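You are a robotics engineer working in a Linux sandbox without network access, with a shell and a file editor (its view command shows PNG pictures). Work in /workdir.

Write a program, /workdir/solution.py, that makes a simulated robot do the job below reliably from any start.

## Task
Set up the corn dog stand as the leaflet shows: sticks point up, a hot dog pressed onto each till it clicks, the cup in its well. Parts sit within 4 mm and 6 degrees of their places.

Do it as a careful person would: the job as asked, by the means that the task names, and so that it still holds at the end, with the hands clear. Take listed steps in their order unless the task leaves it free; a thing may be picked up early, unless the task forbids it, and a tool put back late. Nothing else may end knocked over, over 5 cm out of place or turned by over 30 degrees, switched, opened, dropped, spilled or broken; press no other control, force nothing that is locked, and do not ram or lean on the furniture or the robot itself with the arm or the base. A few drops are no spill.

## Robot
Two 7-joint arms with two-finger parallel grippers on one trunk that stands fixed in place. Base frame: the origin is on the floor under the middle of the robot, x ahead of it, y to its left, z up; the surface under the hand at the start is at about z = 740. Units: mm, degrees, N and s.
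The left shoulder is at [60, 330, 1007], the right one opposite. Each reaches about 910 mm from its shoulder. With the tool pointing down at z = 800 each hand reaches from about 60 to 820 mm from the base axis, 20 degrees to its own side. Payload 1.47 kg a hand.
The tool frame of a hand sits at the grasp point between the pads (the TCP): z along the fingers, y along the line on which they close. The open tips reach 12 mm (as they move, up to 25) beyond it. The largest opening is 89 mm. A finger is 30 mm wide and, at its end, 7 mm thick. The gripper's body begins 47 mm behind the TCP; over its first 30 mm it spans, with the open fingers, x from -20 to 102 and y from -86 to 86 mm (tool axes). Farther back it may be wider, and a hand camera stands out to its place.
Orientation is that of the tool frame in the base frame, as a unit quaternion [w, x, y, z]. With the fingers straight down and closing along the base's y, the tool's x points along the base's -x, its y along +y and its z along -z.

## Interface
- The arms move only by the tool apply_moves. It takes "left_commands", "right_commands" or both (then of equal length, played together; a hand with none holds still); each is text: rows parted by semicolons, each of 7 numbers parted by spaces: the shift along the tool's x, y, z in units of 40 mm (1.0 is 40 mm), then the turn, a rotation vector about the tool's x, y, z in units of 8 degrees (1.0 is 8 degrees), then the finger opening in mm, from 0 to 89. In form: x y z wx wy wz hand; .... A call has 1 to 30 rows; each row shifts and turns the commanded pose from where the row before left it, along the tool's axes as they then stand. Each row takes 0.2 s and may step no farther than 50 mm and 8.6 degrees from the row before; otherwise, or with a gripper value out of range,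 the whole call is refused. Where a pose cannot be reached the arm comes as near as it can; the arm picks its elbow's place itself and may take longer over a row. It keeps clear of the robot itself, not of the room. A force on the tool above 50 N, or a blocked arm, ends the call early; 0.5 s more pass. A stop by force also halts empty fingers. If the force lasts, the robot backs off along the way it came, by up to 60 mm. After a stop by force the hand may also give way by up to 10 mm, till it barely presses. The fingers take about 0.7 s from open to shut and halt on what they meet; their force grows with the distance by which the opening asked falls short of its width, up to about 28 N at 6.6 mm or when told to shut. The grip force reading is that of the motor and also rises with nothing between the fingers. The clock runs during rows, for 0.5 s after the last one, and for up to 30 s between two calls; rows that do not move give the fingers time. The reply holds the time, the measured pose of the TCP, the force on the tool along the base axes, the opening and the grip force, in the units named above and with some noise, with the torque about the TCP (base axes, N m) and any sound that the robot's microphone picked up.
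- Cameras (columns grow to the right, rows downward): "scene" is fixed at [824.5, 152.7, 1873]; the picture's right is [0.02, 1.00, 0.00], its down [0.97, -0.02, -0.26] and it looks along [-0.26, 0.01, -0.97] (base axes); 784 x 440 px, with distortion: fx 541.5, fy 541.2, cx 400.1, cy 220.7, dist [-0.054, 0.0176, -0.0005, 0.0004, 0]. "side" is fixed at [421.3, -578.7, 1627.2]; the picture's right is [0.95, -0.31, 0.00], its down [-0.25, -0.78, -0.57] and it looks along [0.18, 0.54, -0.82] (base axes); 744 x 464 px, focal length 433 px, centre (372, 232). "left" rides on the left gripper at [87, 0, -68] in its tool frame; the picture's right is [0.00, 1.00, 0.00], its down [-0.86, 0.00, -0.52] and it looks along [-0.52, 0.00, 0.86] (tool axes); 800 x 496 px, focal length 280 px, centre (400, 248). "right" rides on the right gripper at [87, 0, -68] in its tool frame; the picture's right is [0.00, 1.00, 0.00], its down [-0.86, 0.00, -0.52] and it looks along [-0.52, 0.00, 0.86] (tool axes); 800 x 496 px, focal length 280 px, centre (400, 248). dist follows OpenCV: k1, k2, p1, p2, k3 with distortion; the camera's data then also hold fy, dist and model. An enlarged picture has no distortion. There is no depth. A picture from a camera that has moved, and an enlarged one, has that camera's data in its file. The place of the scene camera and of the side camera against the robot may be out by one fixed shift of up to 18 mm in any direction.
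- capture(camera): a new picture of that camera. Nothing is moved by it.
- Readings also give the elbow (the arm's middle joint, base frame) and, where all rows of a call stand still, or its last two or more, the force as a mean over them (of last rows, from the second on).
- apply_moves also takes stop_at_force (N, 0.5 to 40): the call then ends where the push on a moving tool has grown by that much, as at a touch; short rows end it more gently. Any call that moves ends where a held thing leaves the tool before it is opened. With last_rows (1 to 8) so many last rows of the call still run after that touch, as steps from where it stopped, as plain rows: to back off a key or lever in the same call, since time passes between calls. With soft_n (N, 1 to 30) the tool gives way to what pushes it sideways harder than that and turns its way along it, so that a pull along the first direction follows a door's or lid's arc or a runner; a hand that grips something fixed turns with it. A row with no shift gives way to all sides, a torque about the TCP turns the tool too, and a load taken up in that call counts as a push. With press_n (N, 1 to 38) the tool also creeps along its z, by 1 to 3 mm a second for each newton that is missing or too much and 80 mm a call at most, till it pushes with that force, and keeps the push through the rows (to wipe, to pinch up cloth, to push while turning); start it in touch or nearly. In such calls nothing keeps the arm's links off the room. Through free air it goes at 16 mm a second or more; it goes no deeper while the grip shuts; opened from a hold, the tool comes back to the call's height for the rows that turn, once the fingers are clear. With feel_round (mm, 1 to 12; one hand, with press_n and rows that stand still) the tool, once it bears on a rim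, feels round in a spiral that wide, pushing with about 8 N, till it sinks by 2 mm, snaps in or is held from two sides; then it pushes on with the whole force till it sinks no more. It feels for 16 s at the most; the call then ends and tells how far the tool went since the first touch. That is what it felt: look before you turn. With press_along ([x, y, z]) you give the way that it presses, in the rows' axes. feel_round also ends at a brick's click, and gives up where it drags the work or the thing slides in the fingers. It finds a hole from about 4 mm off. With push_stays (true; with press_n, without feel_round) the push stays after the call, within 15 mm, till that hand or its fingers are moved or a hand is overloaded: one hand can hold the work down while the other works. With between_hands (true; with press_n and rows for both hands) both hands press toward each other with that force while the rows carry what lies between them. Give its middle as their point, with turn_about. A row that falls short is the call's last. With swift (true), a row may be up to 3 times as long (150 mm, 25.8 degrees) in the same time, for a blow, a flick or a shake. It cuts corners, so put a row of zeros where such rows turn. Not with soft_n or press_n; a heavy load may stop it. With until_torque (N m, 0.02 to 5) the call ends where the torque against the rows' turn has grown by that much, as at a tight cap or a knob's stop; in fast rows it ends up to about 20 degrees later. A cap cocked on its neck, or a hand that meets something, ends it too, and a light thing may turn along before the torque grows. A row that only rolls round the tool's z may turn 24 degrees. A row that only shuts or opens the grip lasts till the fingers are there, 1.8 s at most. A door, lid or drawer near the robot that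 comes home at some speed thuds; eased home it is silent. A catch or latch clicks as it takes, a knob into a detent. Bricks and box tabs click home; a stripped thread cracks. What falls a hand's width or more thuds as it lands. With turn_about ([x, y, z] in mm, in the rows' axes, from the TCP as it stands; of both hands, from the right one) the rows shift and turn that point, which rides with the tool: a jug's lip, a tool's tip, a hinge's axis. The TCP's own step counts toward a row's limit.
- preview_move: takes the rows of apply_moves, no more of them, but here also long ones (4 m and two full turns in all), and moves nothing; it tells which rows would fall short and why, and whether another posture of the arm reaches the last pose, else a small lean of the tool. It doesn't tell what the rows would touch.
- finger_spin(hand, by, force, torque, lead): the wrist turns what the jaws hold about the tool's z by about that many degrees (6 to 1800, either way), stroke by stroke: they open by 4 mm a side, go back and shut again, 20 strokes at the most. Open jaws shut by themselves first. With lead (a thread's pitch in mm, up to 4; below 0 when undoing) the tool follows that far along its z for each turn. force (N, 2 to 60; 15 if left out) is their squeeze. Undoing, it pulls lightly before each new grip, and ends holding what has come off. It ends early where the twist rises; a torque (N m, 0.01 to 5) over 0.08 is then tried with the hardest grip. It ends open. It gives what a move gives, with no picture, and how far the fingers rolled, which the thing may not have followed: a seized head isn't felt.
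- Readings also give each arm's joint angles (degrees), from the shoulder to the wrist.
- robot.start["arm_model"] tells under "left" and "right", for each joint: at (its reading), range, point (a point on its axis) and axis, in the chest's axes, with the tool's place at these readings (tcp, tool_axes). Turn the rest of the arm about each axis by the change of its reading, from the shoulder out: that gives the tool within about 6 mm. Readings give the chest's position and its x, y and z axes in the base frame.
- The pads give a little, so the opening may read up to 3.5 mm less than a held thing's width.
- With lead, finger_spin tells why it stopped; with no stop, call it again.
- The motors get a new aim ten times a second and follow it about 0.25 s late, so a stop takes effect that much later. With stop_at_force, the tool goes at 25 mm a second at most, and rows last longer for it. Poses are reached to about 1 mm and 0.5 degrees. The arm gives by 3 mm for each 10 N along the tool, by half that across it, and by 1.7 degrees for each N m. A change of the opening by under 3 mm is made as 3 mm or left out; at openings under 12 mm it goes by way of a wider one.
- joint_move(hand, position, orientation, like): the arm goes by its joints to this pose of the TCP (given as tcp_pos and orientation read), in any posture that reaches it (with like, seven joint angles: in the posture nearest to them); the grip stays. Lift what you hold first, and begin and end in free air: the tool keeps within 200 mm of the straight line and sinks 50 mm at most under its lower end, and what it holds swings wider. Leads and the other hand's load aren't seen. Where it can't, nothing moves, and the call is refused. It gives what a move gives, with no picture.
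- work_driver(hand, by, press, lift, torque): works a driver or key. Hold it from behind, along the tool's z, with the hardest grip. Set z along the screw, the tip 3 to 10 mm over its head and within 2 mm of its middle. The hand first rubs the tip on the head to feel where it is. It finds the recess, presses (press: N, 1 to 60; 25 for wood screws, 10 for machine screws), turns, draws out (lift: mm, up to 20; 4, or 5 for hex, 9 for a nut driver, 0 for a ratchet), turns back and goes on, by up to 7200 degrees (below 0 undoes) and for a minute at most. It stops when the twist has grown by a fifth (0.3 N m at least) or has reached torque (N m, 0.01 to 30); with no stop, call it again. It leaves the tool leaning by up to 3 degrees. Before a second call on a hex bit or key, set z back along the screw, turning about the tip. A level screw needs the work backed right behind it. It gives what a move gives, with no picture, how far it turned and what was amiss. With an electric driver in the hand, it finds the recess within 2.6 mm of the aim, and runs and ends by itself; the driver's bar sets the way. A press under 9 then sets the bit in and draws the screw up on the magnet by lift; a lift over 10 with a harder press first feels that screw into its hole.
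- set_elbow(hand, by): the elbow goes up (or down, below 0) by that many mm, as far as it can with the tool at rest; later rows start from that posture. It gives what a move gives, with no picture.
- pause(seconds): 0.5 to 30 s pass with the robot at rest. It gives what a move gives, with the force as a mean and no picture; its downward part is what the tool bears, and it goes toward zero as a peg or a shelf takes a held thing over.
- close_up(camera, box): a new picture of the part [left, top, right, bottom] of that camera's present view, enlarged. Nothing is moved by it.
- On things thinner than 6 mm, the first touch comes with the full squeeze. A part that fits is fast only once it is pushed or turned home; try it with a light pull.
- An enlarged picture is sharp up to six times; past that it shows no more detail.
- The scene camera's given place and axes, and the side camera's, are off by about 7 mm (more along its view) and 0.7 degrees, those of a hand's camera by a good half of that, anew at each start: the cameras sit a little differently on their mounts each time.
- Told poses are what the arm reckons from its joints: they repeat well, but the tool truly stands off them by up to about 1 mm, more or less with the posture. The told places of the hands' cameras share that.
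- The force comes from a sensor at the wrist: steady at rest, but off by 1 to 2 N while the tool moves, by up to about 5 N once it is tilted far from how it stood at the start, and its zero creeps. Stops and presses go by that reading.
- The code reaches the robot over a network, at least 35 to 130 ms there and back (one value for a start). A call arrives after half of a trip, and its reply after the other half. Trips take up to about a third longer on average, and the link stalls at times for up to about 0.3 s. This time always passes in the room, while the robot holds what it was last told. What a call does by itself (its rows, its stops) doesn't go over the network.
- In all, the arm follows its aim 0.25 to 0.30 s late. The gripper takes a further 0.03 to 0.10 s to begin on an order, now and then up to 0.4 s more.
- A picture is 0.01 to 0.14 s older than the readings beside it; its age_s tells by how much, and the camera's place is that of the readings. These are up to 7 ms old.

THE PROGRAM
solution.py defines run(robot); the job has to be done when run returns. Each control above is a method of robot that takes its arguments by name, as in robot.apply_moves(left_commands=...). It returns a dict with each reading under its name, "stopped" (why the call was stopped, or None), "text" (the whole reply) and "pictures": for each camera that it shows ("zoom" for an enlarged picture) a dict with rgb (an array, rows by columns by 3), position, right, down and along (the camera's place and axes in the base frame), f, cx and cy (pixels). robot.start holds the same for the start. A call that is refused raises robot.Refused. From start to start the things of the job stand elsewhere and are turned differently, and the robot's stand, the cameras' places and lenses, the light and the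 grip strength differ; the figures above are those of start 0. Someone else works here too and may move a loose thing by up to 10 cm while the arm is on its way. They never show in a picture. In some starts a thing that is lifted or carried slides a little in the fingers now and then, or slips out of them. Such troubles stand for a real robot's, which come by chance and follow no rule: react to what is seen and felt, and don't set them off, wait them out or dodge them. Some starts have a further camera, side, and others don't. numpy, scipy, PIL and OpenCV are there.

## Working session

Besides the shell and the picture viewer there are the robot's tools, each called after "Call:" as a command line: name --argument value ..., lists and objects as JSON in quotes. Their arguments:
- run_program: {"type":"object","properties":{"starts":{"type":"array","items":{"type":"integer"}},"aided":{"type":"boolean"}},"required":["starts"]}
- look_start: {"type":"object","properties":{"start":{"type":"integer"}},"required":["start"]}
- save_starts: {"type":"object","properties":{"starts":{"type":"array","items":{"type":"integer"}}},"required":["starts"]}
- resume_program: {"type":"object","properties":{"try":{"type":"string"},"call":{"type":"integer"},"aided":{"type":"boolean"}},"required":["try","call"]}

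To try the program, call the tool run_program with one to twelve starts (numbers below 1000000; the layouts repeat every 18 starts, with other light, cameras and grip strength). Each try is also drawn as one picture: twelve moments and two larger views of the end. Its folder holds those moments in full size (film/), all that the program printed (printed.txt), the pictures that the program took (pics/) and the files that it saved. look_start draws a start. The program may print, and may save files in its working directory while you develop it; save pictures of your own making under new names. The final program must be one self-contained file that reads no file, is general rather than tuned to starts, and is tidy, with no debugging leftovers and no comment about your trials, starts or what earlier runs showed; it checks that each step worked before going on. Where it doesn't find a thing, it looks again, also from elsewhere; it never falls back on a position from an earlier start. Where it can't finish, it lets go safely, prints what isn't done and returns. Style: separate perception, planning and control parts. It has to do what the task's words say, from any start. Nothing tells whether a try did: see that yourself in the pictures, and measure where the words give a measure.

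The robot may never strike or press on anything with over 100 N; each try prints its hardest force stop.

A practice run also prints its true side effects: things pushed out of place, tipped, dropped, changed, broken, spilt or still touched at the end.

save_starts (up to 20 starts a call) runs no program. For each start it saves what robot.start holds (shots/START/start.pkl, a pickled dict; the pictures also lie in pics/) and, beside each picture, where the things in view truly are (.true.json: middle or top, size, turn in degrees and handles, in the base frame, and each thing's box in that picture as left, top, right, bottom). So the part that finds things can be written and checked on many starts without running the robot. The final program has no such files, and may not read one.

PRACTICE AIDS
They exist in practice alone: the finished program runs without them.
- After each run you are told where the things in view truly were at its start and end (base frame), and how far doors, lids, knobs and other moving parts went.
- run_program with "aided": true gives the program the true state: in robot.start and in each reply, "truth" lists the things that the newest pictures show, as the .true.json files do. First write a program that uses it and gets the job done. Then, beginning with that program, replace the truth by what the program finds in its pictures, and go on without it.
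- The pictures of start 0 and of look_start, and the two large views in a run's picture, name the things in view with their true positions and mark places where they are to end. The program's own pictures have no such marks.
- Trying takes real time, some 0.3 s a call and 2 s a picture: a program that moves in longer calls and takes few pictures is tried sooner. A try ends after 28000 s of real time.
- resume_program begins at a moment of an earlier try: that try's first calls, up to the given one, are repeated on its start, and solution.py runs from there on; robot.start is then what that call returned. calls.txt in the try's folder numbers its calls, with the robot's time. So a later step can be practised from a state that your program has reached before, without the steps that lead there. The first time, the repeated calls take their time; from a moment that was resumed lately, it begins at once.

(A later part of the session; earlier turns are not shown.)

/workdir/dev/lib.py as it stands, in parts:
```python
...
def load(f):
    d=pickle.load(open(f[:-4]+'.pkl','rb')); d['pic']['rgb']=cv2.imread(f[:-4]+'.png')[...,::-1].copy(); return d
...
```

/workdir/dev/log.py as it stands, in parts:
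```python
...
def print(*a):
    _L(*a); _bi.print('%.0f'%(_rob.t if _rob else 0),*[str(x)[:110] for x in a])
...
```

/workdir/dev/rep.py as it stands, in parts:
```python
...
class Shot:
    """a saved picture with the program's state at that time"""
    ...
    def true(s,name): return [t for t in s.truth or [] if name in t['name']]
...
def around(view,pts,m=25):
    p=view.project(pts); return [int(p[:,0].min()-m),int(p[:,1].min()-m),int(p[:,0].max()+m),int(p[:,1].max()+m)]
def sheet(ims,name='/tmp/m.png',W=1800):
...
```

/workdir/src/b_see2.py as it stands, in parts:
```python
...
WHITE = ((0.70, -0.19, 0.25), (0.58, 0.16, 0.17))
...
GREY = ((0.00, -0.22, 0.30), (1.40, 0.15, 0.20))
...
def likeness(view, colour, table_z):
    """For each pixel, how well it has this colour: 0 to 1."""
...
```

```bash
cd /workdir && cat src/b_see.py; ls runs/025_start114/*.png | tail -14; grep -n "TAKE cup" runs/025_start114/log.txt; sed -n '/TAKE cup/,$p' runs/025_start114/log.txt | cut -c1-170 | head -50
```

```text
# ======================================================================================
# Perception: pictures, outlines fitted to their edges, and the search for things
# ======================================================================================

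def told_pose(picture):
    """Where the camera is said to be: axes right, down, along."""
    axes = np.column_stack([picture["right"], picture["down"], picture["along"]])
    return Pose(np.array(picture["position"], float), Rotation.from_matrix(axes).as_matrix())


class View:
    """A picture with the pinhole camera that took it."""

    def __init__(self, picture, pose):
        self.pose = pose
        self.focal = np.array([picture["f"], picture.get("fy", picture["f"])], float)
        self.centre = np.array([picture["cx"], picture["cy"]], float) - 0.5
        rgb = np.ascontiguousarray(picture["rgb"])
        if np.any(picture.get("dist", 0)):
            lens = np.diag([*self.focal, 1.0])
            lens[:2, 2] = self.centre
            rgb = cv2.undistort(rgb, lens, np.array(picture["dist"], float))
        self.rgb = rgb.astype(np.float32)
        self.open = np.zeros(rgb.shape[:2], np.float32)     # 1 where nothing of the robot is in the way
        self.open[3:-3, 3:-3] = 1.0
        self.blockers = ()

    def project(self, points):
        local = self.pose.to_local(points)
        return self.centre + self.focal * local[..., :2] / np.maximum(local[..., 2:], 1e-3)

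    def sees(self, points):
        seen = sample(self.open, self.project(points)) > 0.99
        for part in self.blockers:
            seen &= ~part.hides(self.pose.p, points)
        return seen

    def posed(self, pose):
        """This view, as taken from that pose."""
        view = copy.copy(self)
        view.pose = pose
        return view

    def among(self, parts):
        """This view, with these parts hiding what lies behind them."""
        view = copy.copy(self)
        view.blockers = parts
        return view

    def without(self, *solids):
        """This view with what lies behind these solids, each given by points round it, left out."""
        view = copy.copy(self)
        view.open = self.open.copy()
        for points in solids:
            if self.pose.to_local(points)[:, 2].min() > 2.0:
                hull = cv2.convexHull(np.rint(self.project(points).clip(-1e4, 1e4)).astype(np.int32))
                cv2.fillConvexPoly(view.open, hull, 0.0)
        return view


def ball_solids(centres, radii):
    directions = unit([d for d in itertools.product((-1, 0, 1), repeat=3) if any(d)])
    return centres[:, None] + 1.04 * radii[:, None, None] * directions


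def part_solid(part, margin):
    ring = (part.kind.radius + margin) * circle(12) @ axes_from(part.axis, [0.6, 0.8, 0.1])[:, :2].T
    return np.vstack([part.at(-margin) + ring, part.at(part.kind.length + margin) + ring])


def box_solid(pose, size):
    return pose.to_base(np.array(list(itertools.product((-0.5, 0.5), repeat=3))) * size)


def leaflet_solid(leaflet, margin):
    return box_solid(leaflet_face(leaflet), [1.0, LEAFLET_WIDTH + 2 * margin, LEAFLET_SLANT + 2 * margin])


def sample(image, pixels):
    """Bilinear values of an image at pixels of any shape; 0 outside it."""
    flat = np.asarray(pixels, np.float32).reshape(-1, 2).clip(-1e4, 1e4)
    count = len(flat)
    grid = np.resize(flat, (count // 4096 + 1, min(count + 1, 4096), 2))
    values = cv2.remap(image, grid, None, cv2.INTER_LINEAR)
    return values.reshape(-1, *image.shape[2:])[:count].reshape(np.shape(pixels)[:-1] + image.shape[2:])


def circle(count):
    angles = np.linspace(0.0, 2 * np.pi, count, endpoint=False)
    return np.column_stack([np.cos(angles), np.sin(angles)])


# ---- outlines: what the edges of a thing look like from an eye ------------------------

@dataclass
class Outline:
    """Points on visible edges, the edges' directions there, and which of the points show."""
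    points: np.ndarray
    tangents: np.ndarray
    shown: np.ndarray

    @staticmethod
    def join(*outlines):
        return Outline(np.vstack([o.points for o in outlines]), np.vstack([o.tangents for o in outlines]),
                       np.concatenate([o.shown for o in outlines]))

    def moved(self, pose):
        return Outline(pose.to_base(self.points), self.tangents @ pose.R.T, self.shown)


def straight_edges(corners, spacing):
    edges = []
    for start, end in zip(corners, corners[1:]):
        points = np.linspace(start, end, int(np.linalg.norm(end - start) / spacing))[1:-1]
        edges.append(Outline(points, np.tile(unit(end - start), (len(points), 1)), np.ones(len(points), bool)))
    return Outline.join(*edges)


def rectangle_outline(length, width, z):
    corners = np.array([[1, 1, 0], [-1, 1, 0], [-1, -1, 0], [1, -1, 0], [1, 1, 0]])
    return straight_edges(corners * [length / 2, width / 2, 0] + z * UP, 5.0)


def finger_outline(opening):
    """The silhouette of the open fingertips for the hand's own camera, in the tool frame."""
    corners = np.array([[-14.5, 0, -28], [-14.5, 0, -1.5], [14.5, 0, -1.4], [14.5, 7.8, -1.2], [14.5, 7.8, -16]])
    corners += [0.0, opening / 2, finger_reach(opening)]
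    return Outline.join(*(straight_edges(corners * [1, side, 1], 1.3) for side in (1, -1)))


def ring_outline(centre, radius, count):
    spokes = np.column_stack([circle(count), np.zeros(count)])
    return Outline(centre + radius * spokes, np.cross(UP, spokes), np.ones(count, bool))


def block_outline(block, eye, holes):
    """The edges of the block's top, of its well and of these holes."""
    eye = block.to_local(eye)
    edges = [rectangle_outline(*BLOCK_SIZE[:2], 0.0)]
    for offset, radius, count in [(WELL_OFFSET, WELL_RADIUS, 36), *((HOLE_OFFSETS[n], HOLE_RADIUS, 12) for n in holes)]:
        mouth = np.array([offset, 0.0, 0.0])
        throat = ring_outline(mouth - CHAMFER * UP, radius, count)
        exits = throat.points + (eye - throat.points) * CHAMFER / (eye[2] + CHAMFER)
        throat.shown = np.linalg.norm(exits - mouth, axis=1) < radius + CHAMFER - 0.3
        edges.append(throat)
    return Outline.join(*edges).moved(block)


def tray_outline(tray, pose, with_rails):
    """The edges of the tray's plate, and those of its rails."""
    rail = rectangle_outline(tray.length, RAIL_WIDTH, tray.rail_floor)
    rails = [rail.moved(flat_pose(0.0, way * tray.rail_offset, 0.0, 0.0)) for way in (1, -1) if with_rails]
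    return Outline.join(rectangle_outline(tray.length, tray.width, tray.plate), *rails).moved(pose)


def side_outline(part, eye, distances):
    """Both sides of a part, at these distances from its foot."""
    offset = eye - part.foot
    toward = offset - part.axis * (offset @ part.axis)
    cosine = min(part.kind.radius / np.linalg.norm(toward), 1.0)
    toward, side = cosine * unit(toward), np.sqrt(1 - cosine ** 2) * unit(np.cross(part.axis, toward))
    radii = part.girth * part.kind.radius_at(distances)[:, None]
    points = np.vstack([part.at(distances) + radii * (toward + way * side) for way in (1, -1)])
    return Outline(points, np.tile(part.axis, (len(points), 1)), np.ones(len(points), bool))


def end_outline(part, eye, way, count=11):
    """The silhouette round the part's foot (way -1) or head (way 1)."""
    ray = unit((part.head if way > 0 else part.foot) - eye)
    side = unit(np.cross(part.axis, ray))
    angles = np.linspace(-1.15, 1.15, count)[:, None]
    normals = way * np.cos(angles) * np.cross(ray, side) + np.sin(angles) * side
    along = normals @ part.axis
    spokes = normals - along[:, None] * part.axis
    across = np.maximum(np.linalg.norm(spokes, axis=1), 1e-6)
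    distances, radii = (np.array(part.kind.profile) * [1.0, part.girth]).T
    outermost = np.argmax(np.outer(along, distances) + np.outer(across, radii), 1)
    points = part.at(distances[outermost]) + spokes * (radii[outermost] / across)[:, None]
    return Outline(points, np.cross(normals, ray), np.ones(count, bool))


# ---- fitting an outline to the edges in pictures --------------------------------------

EDGE_CONTRAST = 2.0        # grey levels per pixel that count as an edge


def in_picture(view, outline):
    """The outline's pixels, its normals there, and which of its points can be seen."""
    pixels = view.project(outline.points)
    planes = np.cross(outline.tangents, outline.points - view.pose.p) @ view.pose.R
    return pixels, unit(planes[:, :2] + 1e-9), outline.shown & view.sees(outline.points)


def nearest_edges(view, pixels, normals, reach):
    """Along each normal, how far off the best edge within reach lies, and its contrast."""
    offsets = np.arange(-reach - 2.5, reach + 2.6, 0.5)
    lines = pixels[:, None] + offsets[:, None] * normals[:, None]
    beside = (normals[:, ::-1] * [1, -1])[:, None]
    colours = sum(sample(view.rgb, lines + step * beside) for step in (-1.0, 0.0, 1.0)) / 3
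    slope = 2 * np.sqrt((ndimage.gaussian_filter1d(colours, 1.6, 1, order=1) ** 2).mean(2))
    before, here, after = slope[:, 4:-6], slope[:, 5:-5], slope[:, 6:-4]
    offsets = offsets[5:-5]
    merit = here * np.exp(-(offsets / reach) ** 2) * ((here > before) & (here >= after))
    best = np.arange(len(pixels)), merit.argmax(1)
    bend = np.minimum(before - 2 * here + after, -1e-6)[best]
    offset = offsets[best[1]] + np.clip(0.25 * (before - after)[best] / bend, -0.25, 0.25)
    return offset, here[best] * (merit[best] > 0)


@dataclass
class Fit:
    values: np.ndarray
    seen: np.ndarray        # for each view and each point of the outline: could it be seen
    matched: np.ndarray     # and does an edge run through it

    def support(self, which=slice(None), unseen=0.0):
        """The share of these points that lie on an edge; the given value if hardly any can be seen."""
        count = self.seen[:, which].sum()
        return self.matched[:, which].sum() / count if count > 3 else unseen

    def merit(self):
        return 2 * self.matched.sum() - self.seen.sum()


def fit_outline(views, outline_of, spread, reaches, start=None):
    """The values for which outline_of(values, view) runs along the pictures' edges.

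    The values are expected to be 0 give or take spread; edges are sought within each reach (pixels)
    in turn.
    """
    spread = np.asarray(spread, float)
    values = np.zeros(len(spread)) if start is None else np.array(start, float)

    def pixels_at(trial):
        return np.vstack([view.project(outline_of(trial, view).points) for view in views])

    for reach in reaches:
        found = []
        for view in views:
            pixels, normals, seen = in_picture(view, outline_of(values, view))
            found.append((pixels, normals, seen, *nearest_edges(view, pixels, normals, reach)))
        pixels, normals, seen, offsets, contrast = (np.concatenate(column) for column in zip(*found))
        steps = np.diag(spread * 1e-3)
        slopes = np.column_stack([((pixels_at(values + step) - pixels) * normals).sum(1) for step in steps]) * 1e3
        trust = seen * np.clip(contrast / EDGE_CONTRAST - 0.5, 0.0, 1.0)
        change, misfit = np.zeros(len(spread)), offsets
        for tolerance in np.geomspace(reach, max(0.5, reach / 6), 6):
            weights = trust / (1 + (misfit / tolerance) ** 2) ** 2
            normal = slopes.T @ (weights[:, None] * slopes) + np.eye(len(spread))
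            change = np.linalg.solve(normal, slopes.T @ (weights * offsets) - values / spread)
            misfit = offsets - slopes @ change
        values = values + change * spread
    slack = 1.0 if len(views) == 1 else 1.5      # views from different postures agree a little less
    matched = seen & (contrast > EDGE_CONTRAST) & (np.abs(misfit) < slack)
    return Fit(values, seen.reshape(len(views), -1), matched.reshape(len(views), -1))


def likeliest(views, outline_of, guesses, count, reach=3.0):
    """Of the guesses at the values, those with the most outline points that have an edge within reach."""
    def evidence(values):
        total = 0.0
        for view in views:
            pixels, normals, seen = in_picture(view, outline_of(values, view))
            contrast = nearest_edges(view, pixels, normals, reach)[1]
            total += (np.clip(contrast / EDGE_CONTRAST - 1.0, -1.0, 1.0) * seen).sum()
        return total

    return sorted(guesses, key=evidence, reverse=True)[:count]


def nudge(values):
    """The small motion with this shift and this rotation vector."""
    return Pose(np.asarray(values[:3], float), turn(values[3:6]))


def slid(pose, values):
    """The level pose shifted along its own x, y and z and turned about its z."""
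    return pose @ flat_pose(*values[:4])


def aligned(seen, known):
    """The seen pose of an oblong thing, turned end for end if that is nearer to its known pose."""
    return slid(seen, [0.0, 0.0, 0.0, np.pi]) if known and seen.R[:, 0] @ known.R[:, 0] < 0 else seen
runs/025_start114/064_bring_near.png
runs/025_start114/065_press_on.png
runs/025_start114/066_take.png
runs/025_start114/067_take.png
runs/025_start114/068_fixed_views.png
runs/025_start114/069_fixed_views.png
runs/025_start114/070_fixed_views.png
runs/025_start114/071_hand_views.png
runs/025_start114/072_hand_views.png
runs/025_start114/073_hand_views.png
runs/025_start114/074_hand_views.png
runs/025_start114/075_hand_views.png
runs/025_start114/076_hand_views.png
runs/025_start114/film.png
420:== TAKE cup right [717.2 -56.4 805.1] cost 0.1 lean 60 foot [51.   0.  90.3]
== TAKE cup right [717.2 -56.4 805.1] cost 0.1 lean 60 foot [51.   0.  90.3]
  271  440.9 fingers<take           r [ 547.6 -181.9  937.5] F [ 0.2 -0.5 -0.3] w 88.4 0.1  
  272  443.0 J travel<take          r [716.4 -58.1 903.6] F [-0.1 -0.2 -0.1] w 88.4 0.1  
  273        PIC 066_take right
        . measure_cup cup mid [716.4 -57.7 806.1] ax [-0.  0. 57.] g1.00  50/74 8/11 6/11 56/60 v[-1.2 -1.1  1.  -0.  -0.   0. ] 
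  274  444.0 take<take_or_move      r [715.9 -58.1 905.3] F [ 0.1 -0.1  0.1] w 88.4 0.1  
  275  447.0 take<take_or_move      r [716.  -58.4 844.2] F [-0.2  0.   0.5] w 88.4 0.1  
  276  448.4 fingers<take           r [716.2 -58.3 844.5] F [-0.1  0.1  0.5] w 56.8 27.0  
  277        PIC 067_take right
        . check_in_hand cup mid [716.8 -57.5 807.6] ax [-0. -0. 57.] g1.00  | False 43/49 11/11 4/9 0/0 v[ 0.3 -0.   1.5 -0.1 -0.1  0.3] 
  278  451.2 take<take_or_move      r [715.8 -57.5 905.1] F [-0.1 -0.1 -1.2] w 56.8 27.2  
  279  452.4 J travel<bring_near    r [696.1 -91.8 975.1] F [ 0.   0.  -1.3] w 56.8 28.4  
  280  454.0 J travel<bring_near    r [ 578.5 -168.7  951.5] F [ 0.2 -1.2 -0.5] w 0.0 22.5 ODDSTOP stopped (right hand): the held thing left the tool; the commanded pose 
Setback: the right arm was stopped on its way (stopped (right hand): the held thing left the tool; the commanded pose is now the measured one).
  281  456.3 fingers<let_go         r [ 578.7 -166.2  950.6] F [-0.  -0.1  0.1] w 67.3 0.1  
  282  457.9 let_go<empty_hands     r [ 570.  -193.1  999.2] F [-0.2  0.1  0. ] w 67.3 0.0  
  283  460.1 J travel<park          r [ 340.5 -621.9 1072.4] F [-0.3 -0.4 -0.2] w 67.3 0.1  
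  284        PIC 068_fixed_views scene
        . find_leaflet [860.  16. 740.] 0.0  
        . find_block [507.9 -46.7 776. ] -83.1  
        . find_tray [652. 250. 740.] 171.0  
        . find_tray [ 552. -396.  740.] 3.0  
  285        PIC 069_fixed_views scene
  286        PIC 070_fixed_views side
  287  466.1 J travel<hand_views    l [ 486.4   32.2 1047.3] F [-0.6  0.3 -0.7] w 20.1 0.0  
  288  468.3 fingers<hand_views     l [ 485.8   31.6 1047.3] F [-0.4  0.6 -0.5] w 88.8 0.0  
  289        PIC 071_hand_views left
  290  470.3 J travel<hand_views    l [ 476.3  254.7 1047.1] F [-0.2  0.6 -0.3] w 88.8 0.0  
  291        PIC 072_hand_views left
  292  472.6 J travel<hand_views    l [ 665.7  231.1 1047.3] F [-0.3  0.1 -0.7] w 88.8 0.1  
  293        PIC 073_hand_views left
  294  475.1 J travel<park          l [ 340.2  620.8 1072.2] F [-0.4  0.6 -0.2] w 88.8 0.2  
  295  478.0 J travel<hand_views    r [ 494.3  -49.9 1058.2] F [-0.8  0.9  0.2] w 67.3 0.1  
  296  480.2 fingers<hand_views     r [ 493.9  -48.6 1058.4] F [-0.9  0.8  0.2] w 88.8 0.1  
  297        PIC 074_hand_views right
  298  482.1 J travel<hand_views    r [ 471.2 -273.  1057.9] F [-1.1  0.6 -0.5] w 88.8 0.1  
  299        PIC 075_hand_views right
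  300  484.3 J travel<hand_views    r [ 657.4 -226.7 1047.8] F [-0.9  0.8  0.3] w 88.8 0.0  
  301        PIC 076_hand_views right
Not finished: the cup can't be found standing on the table. Not set in: 0 stick(s), 0 hot dog(s), 1 cup(s); not pressed home: 0 hot dog(s).
  302  487.4 J travel<park          r [ 342.1 -620.2 1072. ] F [-0.3  0.3 -0.4] w 88.8 0.0  
```

```bash
cd /workdir && python - <<'E'
import cv2,numpy as np
ims=[cv2.imread('runs/025_start114/%s.png'%n) for n in ('069_fixed_views','070_fixed_views','073_hand_views','076_hand_views')]
H=500
row=lambda a,b: np.hstack([cv2.copyMakeBorder(i,0,H-i.shape[0],0,800-i.shape[1],0) for i in (a,b)])
cv2.imwrite('/tmp/m.png',np.vstack([row(ims[0],ims[1]),row(ims[2],ims[3])]))
E
```

```text
(no output)
```

View /tmp/m.png

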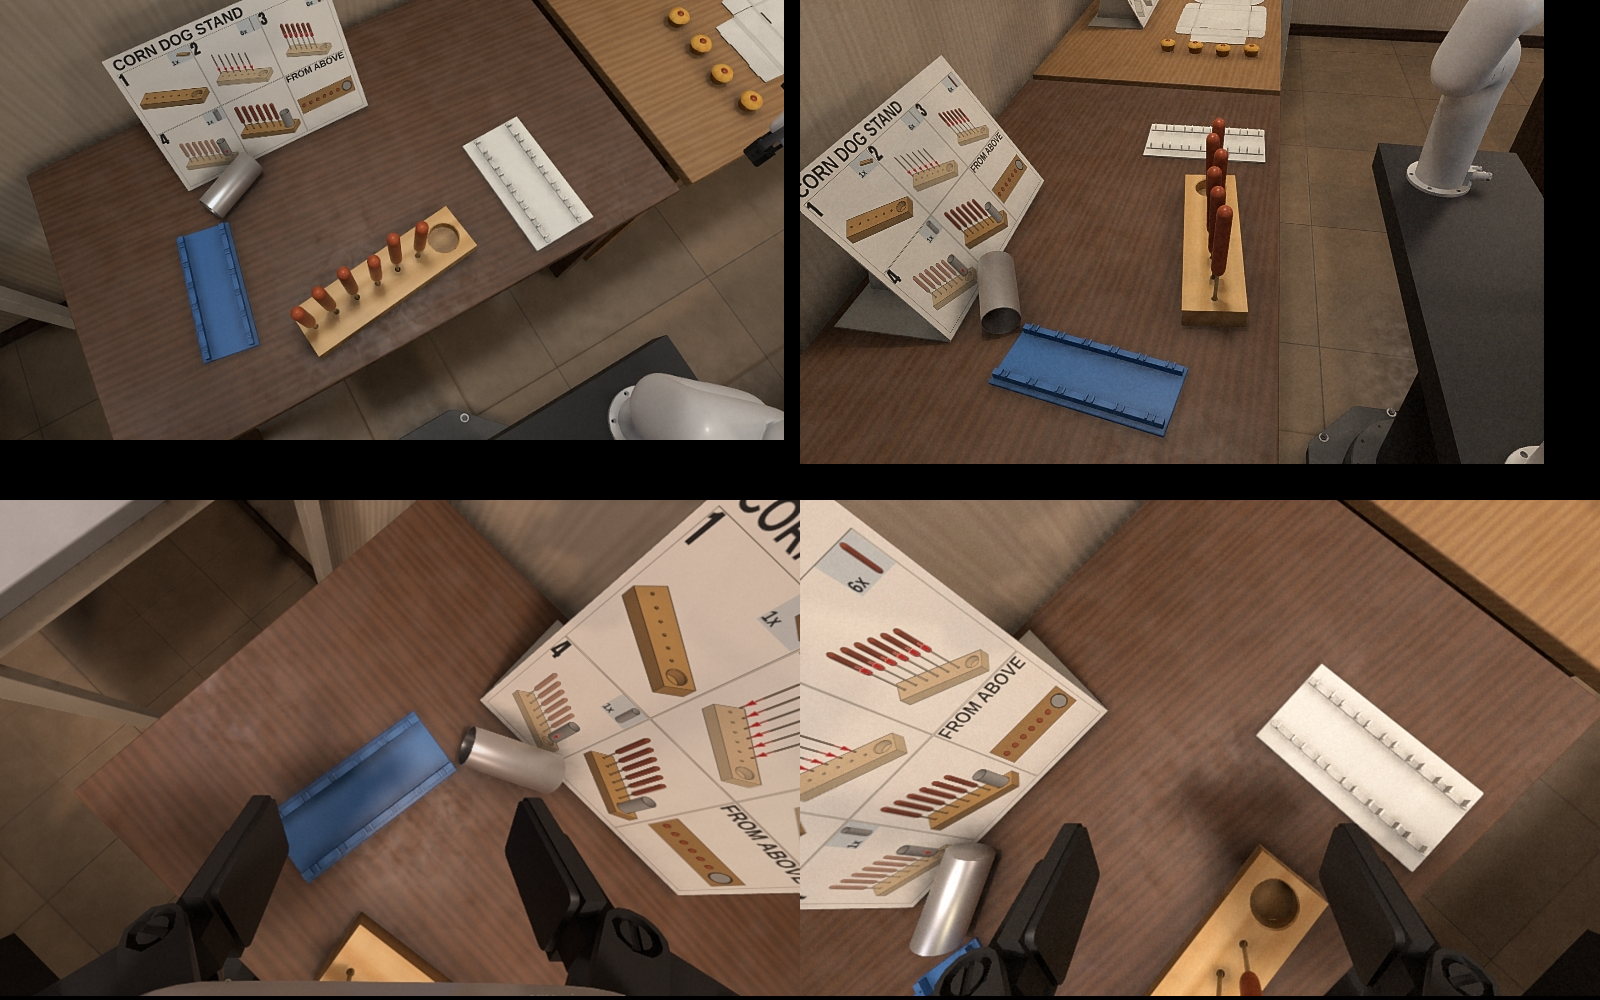

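```bash
cd /workdir && for d in runs/0{1,2}*; do [ -f $d/log.txt ] && awk -v d=$d '/== TAKE/{k=$3; n++} /!! DROP/{skip=1} /held thing left the tool; the comm/ && /ODDSTOP/{ if(!skip) print d,k,n,$3,$4,$5; skip=0} /== TAKE/{skip=0}' $d/log.txt; done; ls -d runs/0{1,2}* | wc -l; sed -n '/TAKE cup/,$p' runs/025_start115/log.txt | cut -c1-150 | head -40
```

```text
runs/015_start21   fingers<straighten r [463.2
runs/015_start22   take<fetch r [
runs/015_start22   fingers<straighten r [728.7
runs/015_start25   fingers<straighten r [500.9
runs/015_start29   fingers<straighten r [
runs/015_start31   fingers<straighten r [547.7
runs/016_start38   J bring_near<set_in r
runs/018_start52 stick 1 J _tr<bring_near l
runs/019_start103 stick 1 take<take_or_move l [447.1
runs/019_start103 stick 7 take<take_or_move l [661.1
runs/019_start103 hot 12 J travel<bring_near r
runs/025_start114 cup 13 J travel<bring_near r
runs/025_start115 cup 13 take<take_or_move r [672.9
56
== TAKE cup right [673.3 -93.7 804.6] cost 4.4 lean 40 foot [78.1  0.  67.6]
  290  485.8 fingers<take           r [ 340.8 -620.7 1072. ] F [-0.4 -0.5 -0.1] w 88.8 0.0  
  291  487.7 J travel<take          r [673.3 -94.3 902. ] F [-0.4  0.  -0.5] w 88.8 0.1  
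  292        PIC 070_take right
        . measure_cup cup mid [673.7 -94.4 804.9] ax [-0.  0. 57.] g1.00  56/59 0/0 10/11 0/0 v[ 0.1 -0.8  0.4 -0.  -0.   0. ] 
  293  488.7 take<take_or_move      r [672.6 -97.1 903.9] F [ 0.  -1.1 -0.4] w 88.8 0.1  
  294  491.8 take<take_or_move      r [673.6 -96.  843.5] F [ 0.  -0.8  0. ] w 88.8 0.1  
  295  493.7 fingers<take           r [673.4 -95.9 843.6] F [-0.2 -0.8  0. ] w 56.4 27.6  
  296        PIC 071_take right
        . check_in_hand cup mid [674.  -94.4 807.7] ax [-0.  0. 57.] g1.00  | False 45/48 10/11 5/6 0/0 v[ 0.1 -0.1  2.7  0.  -0.  -0.1] 
  297  495.7 take<take_or_move      r [672.9 -95.1 902.7] F [-0.2 -0.8 -0.2] w 0.0 19.9 ODDSTOP stopped in row 5 (right hand): the held thing left the
Setback: the cup isn't in the fingers.
  298  497.3 fingers<let_go         r [673.  -94.6 902.5] F [-0.  -1.  -0.2] w 67.2 0.0  
  299  498.9 let_go<empty_hands     r [ 661.5 -136.   938.6] F [-0.2 -1.2  0.5] w 67.2 0.0  
  300  501.0 J travel<park          r [ 340.4 -620.8 1071.8] F [ 0.3 -0.9 -0.4] w 67.2 0.1  
  301        PIC 072_fixed_views scene
        . find_leaflet [846.   2. 740.] -3.0  
        . find_block [609.1  58.3 776. ] -3.7  
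        . find_tray [694. 326. 740.] 165.0  
        . find_tray [ 652. -362.  740.] 15.0  
  302  504.8 J travel<examine_cup   r [611.8 -71.6 968.5] F [ 0.1 -0.9 -0.1] w 67.2 0.0  
  303  506.0 fingers<examine_cup    r [611.5 -72.  968.6] F [ 0.  -0.7 -0.3] w 88.8 0.1  
  304        PIC 073_examine_cup right
        . measure_cup cup mid [672.8 -94.  805.2] ax [-0. -0. 57.] g1.00  0/0 0/0 0/0 51/60 v[ 0.5 -1.2  0.2  0.  -0.   0. ] 
  305  510.3 J travel<park          r [ 340.2 -621.1 1072.3] F [-0.1 -1.5 -0.4] w 88.8 0.1  
== TAKE cup right [672.8 -94.  805.2] cost 4.3 lean 40 foot [78.1  0.  67.6]
  306  514.6 J travel<take          r [672.5 -96.3 903.5] F [ 0.2 -0.7 -0.1] w 88.8 0.0  
  307        PIC 074_take right
        . measure_cup cup mid [673.5 -93.5 805.2] ax [-0.  0. 57.] g1.00  54/60 0/0 11/11 0/0 v[ 0.9  0.2  0.1 -0.  -0.   0. ] 
  308  516.4 take<take_or_move      r [673.2 -94.6 903.2] F [-0.1 -0.6 -0.4] w 88.8 0.0  
  309  519.4 take<take_or_move      r [672.7 -95.1 843.7] F [ 0.5 -0.9  0.1] w 88.8 0.0  
  310  521.3 fingers<take           r [672.8 -94.6 844. ] F [-0.  -1.2 -0.1] w 56.4 27.7  
  311        PIC 075_take right
        . check_in_hand cup mid [673.1 -93.6 805.5] ax [ 0.  0. 57.] g1.00  | True 45/48 6/11 6/8 0/0 v[-0.1 -0.   0.2  0.2  0.   0.2] 
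  312  523.1 take<take_or_move      r [672.9 -95.6 903.3] F [ 0.2 -1.5 -1.8] w 56.4 27.2  
  313  525.8 J travel<bring_near    r [745.9  46.  935.2] F [ 0.3 -0.8 -1.8] w 56.4 28.0  
  314        PIC 076_bring_near right
        . measure_block [609.6  57.8 776. ] -3.6 | 0.95  
        . check_in_hand cup mid [746.   47.4 898.4] ax [ 0. -0. 57.] g1.00  | False 47/48 11/11 3/6 0/0 v[ 0.2 -0.1  1.7  0.  -0.   0.1] 
  315  529.2 J travel<look_from_side l [655.9 155.3 919.1] F [-4.4 -3.8  2.7] w 20.0 0.0  
```

```bash
cd /workdir && cat > /tmp/a.py <<'E'
exec(open('dev/rep.py').read())
ims=[]
for n in (69,70,73,76,71,74):
    s=Shot('025_start114',n); v=s.view
    g=likeness(v,GREY,740); w=likeness(v,WHITE,740)
    c=np.array([829,134,769.]); b=around(v,np.array([c]),110)
    cr=lambda im: im[max(b[1],0):b[3],max(b[0],0):b[2]]
    ims+= [cr(v.rgb.astype(np.uint8)), cr((np.dstack([g*(1-w),g*(1-w),g])*255).astype(np.uint8))]
sheet(ims,W=1400)
E
OMP_NUM_THREADS=1 python /tmp/a.py
```

```text
(no output)
```

View /tmp/m.png

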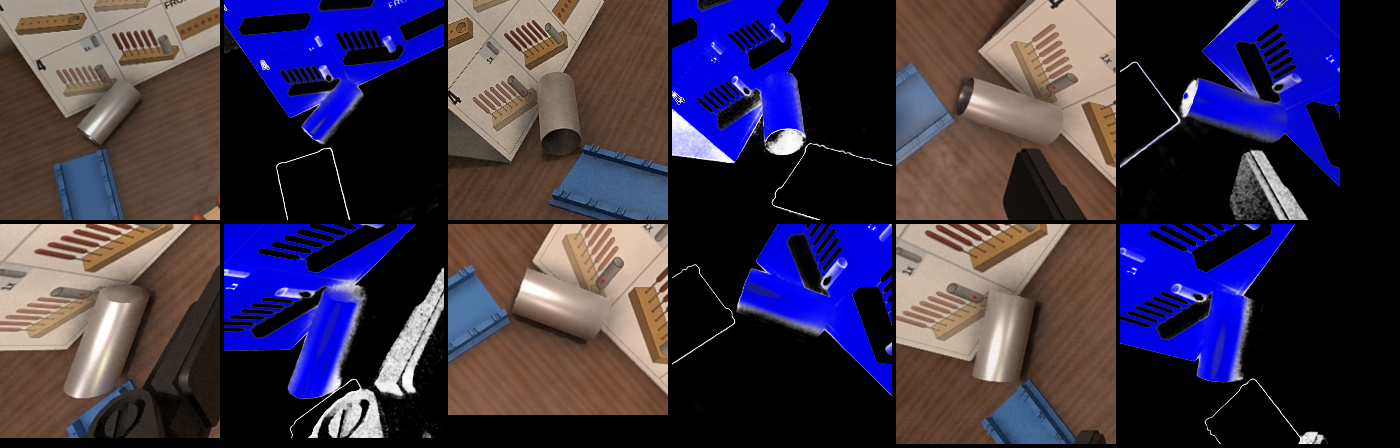

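```bash
cd /workdir && cat dev/truth.py | head -40; python - <<'E'
import json,glob
f=sorted(glob.glob('shots/200/pics/*scene*.true.json'))[0]
for t in json.load(open(f)) if isinstance(json.load(open(f)),list) else json.load(open(f))['things']:
    if 'cup' in t['name'] or t['name'].endswith('1'): print(t)
E
```

```text
def scene_from_truth(things, leaf=None):
    sc=Scene()
    groups={'pointed stick':[], 'hot dog':[]}
    for t in things:
        c=np.array(t['centre'],float)
        if t['name']=='skewer block': sc.block=flat_pose(c[0],c[1],776,np.radians(t['yaw']))
        elif t['name']=='dipping cup': sc.loose.append(Part(CUP,c-UP*65,UP))
        elif t['name'] in groups and not any(np.allclose(c,o) for o in groups[t['name']]): groups[t['name']].append(c)
    for n,kind in (('pointed stick',STICK),('hot dog',HOT_DOG)):
        P=np.array(sorted(groups[n],key=lambda c:c[0])); d=unit(P[-1]-P[0]); m=P.mean(0)
        sc.trays[TRAY_OF[kind]]=flat_pose(m[0],m[1],740,bearing(d)); u=np.cross(d,UP)
        for c in P:
            c[2]=740+TRAY_OF[kind].part_height
            sc.loose.append(Part(kind,c-u*kind.length/2,u))
    if leaf is not None:
        a,b=np.array(leaf,float); m=(a+b)/2; d=b-a; n=np.array([d[1],-d[0]]); n*=np.sign(n[0]); sc.leaflet=flat_pose(m[0],m[1],740,bearing(n))
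    return sc
LEAF={0:[(851,121),(855,-314)],1:[(884,196),(910,-232)],2:[(769,-201),(730,217)],3:[(757,129),(781,-294)],4:[(882,202),(881,-211)],5:[(750,235),(783,-173)],6:[(875,231),(888,-190)],7:[(870,213),(859,-216)],8:[(694,399),(778,-17)],9:[(863,39),(884,-382)],10:[(729,-135),(763,286)],11:[(742,230),(795,-175)],12:[(762,-197),(744,231)],13:[(781,-114),(751,308)],14:[(894,121),(894,-307)],15:[(926,-170),(908,253)],16:[(801,-141),(755,284)],17:[(794,138),(798,-289)]}
def shot_truth(s):
    import json,glob
    th=[]
    for f in glob.glob(f'/workdir/shots/{s}/pics/*.true.json'): th+=json.load(open(f))['things']
    return th
{'name': 'dipping cup', 'centre': [705.0, -294.0, 805.0], 'size': [58.0, 58.0, 130.0], 'yaw': -167.0, 'tilt': 0, 'foot_top_z': [740.0, 870.0], 'box': [320, 70, 351, 121]}
```

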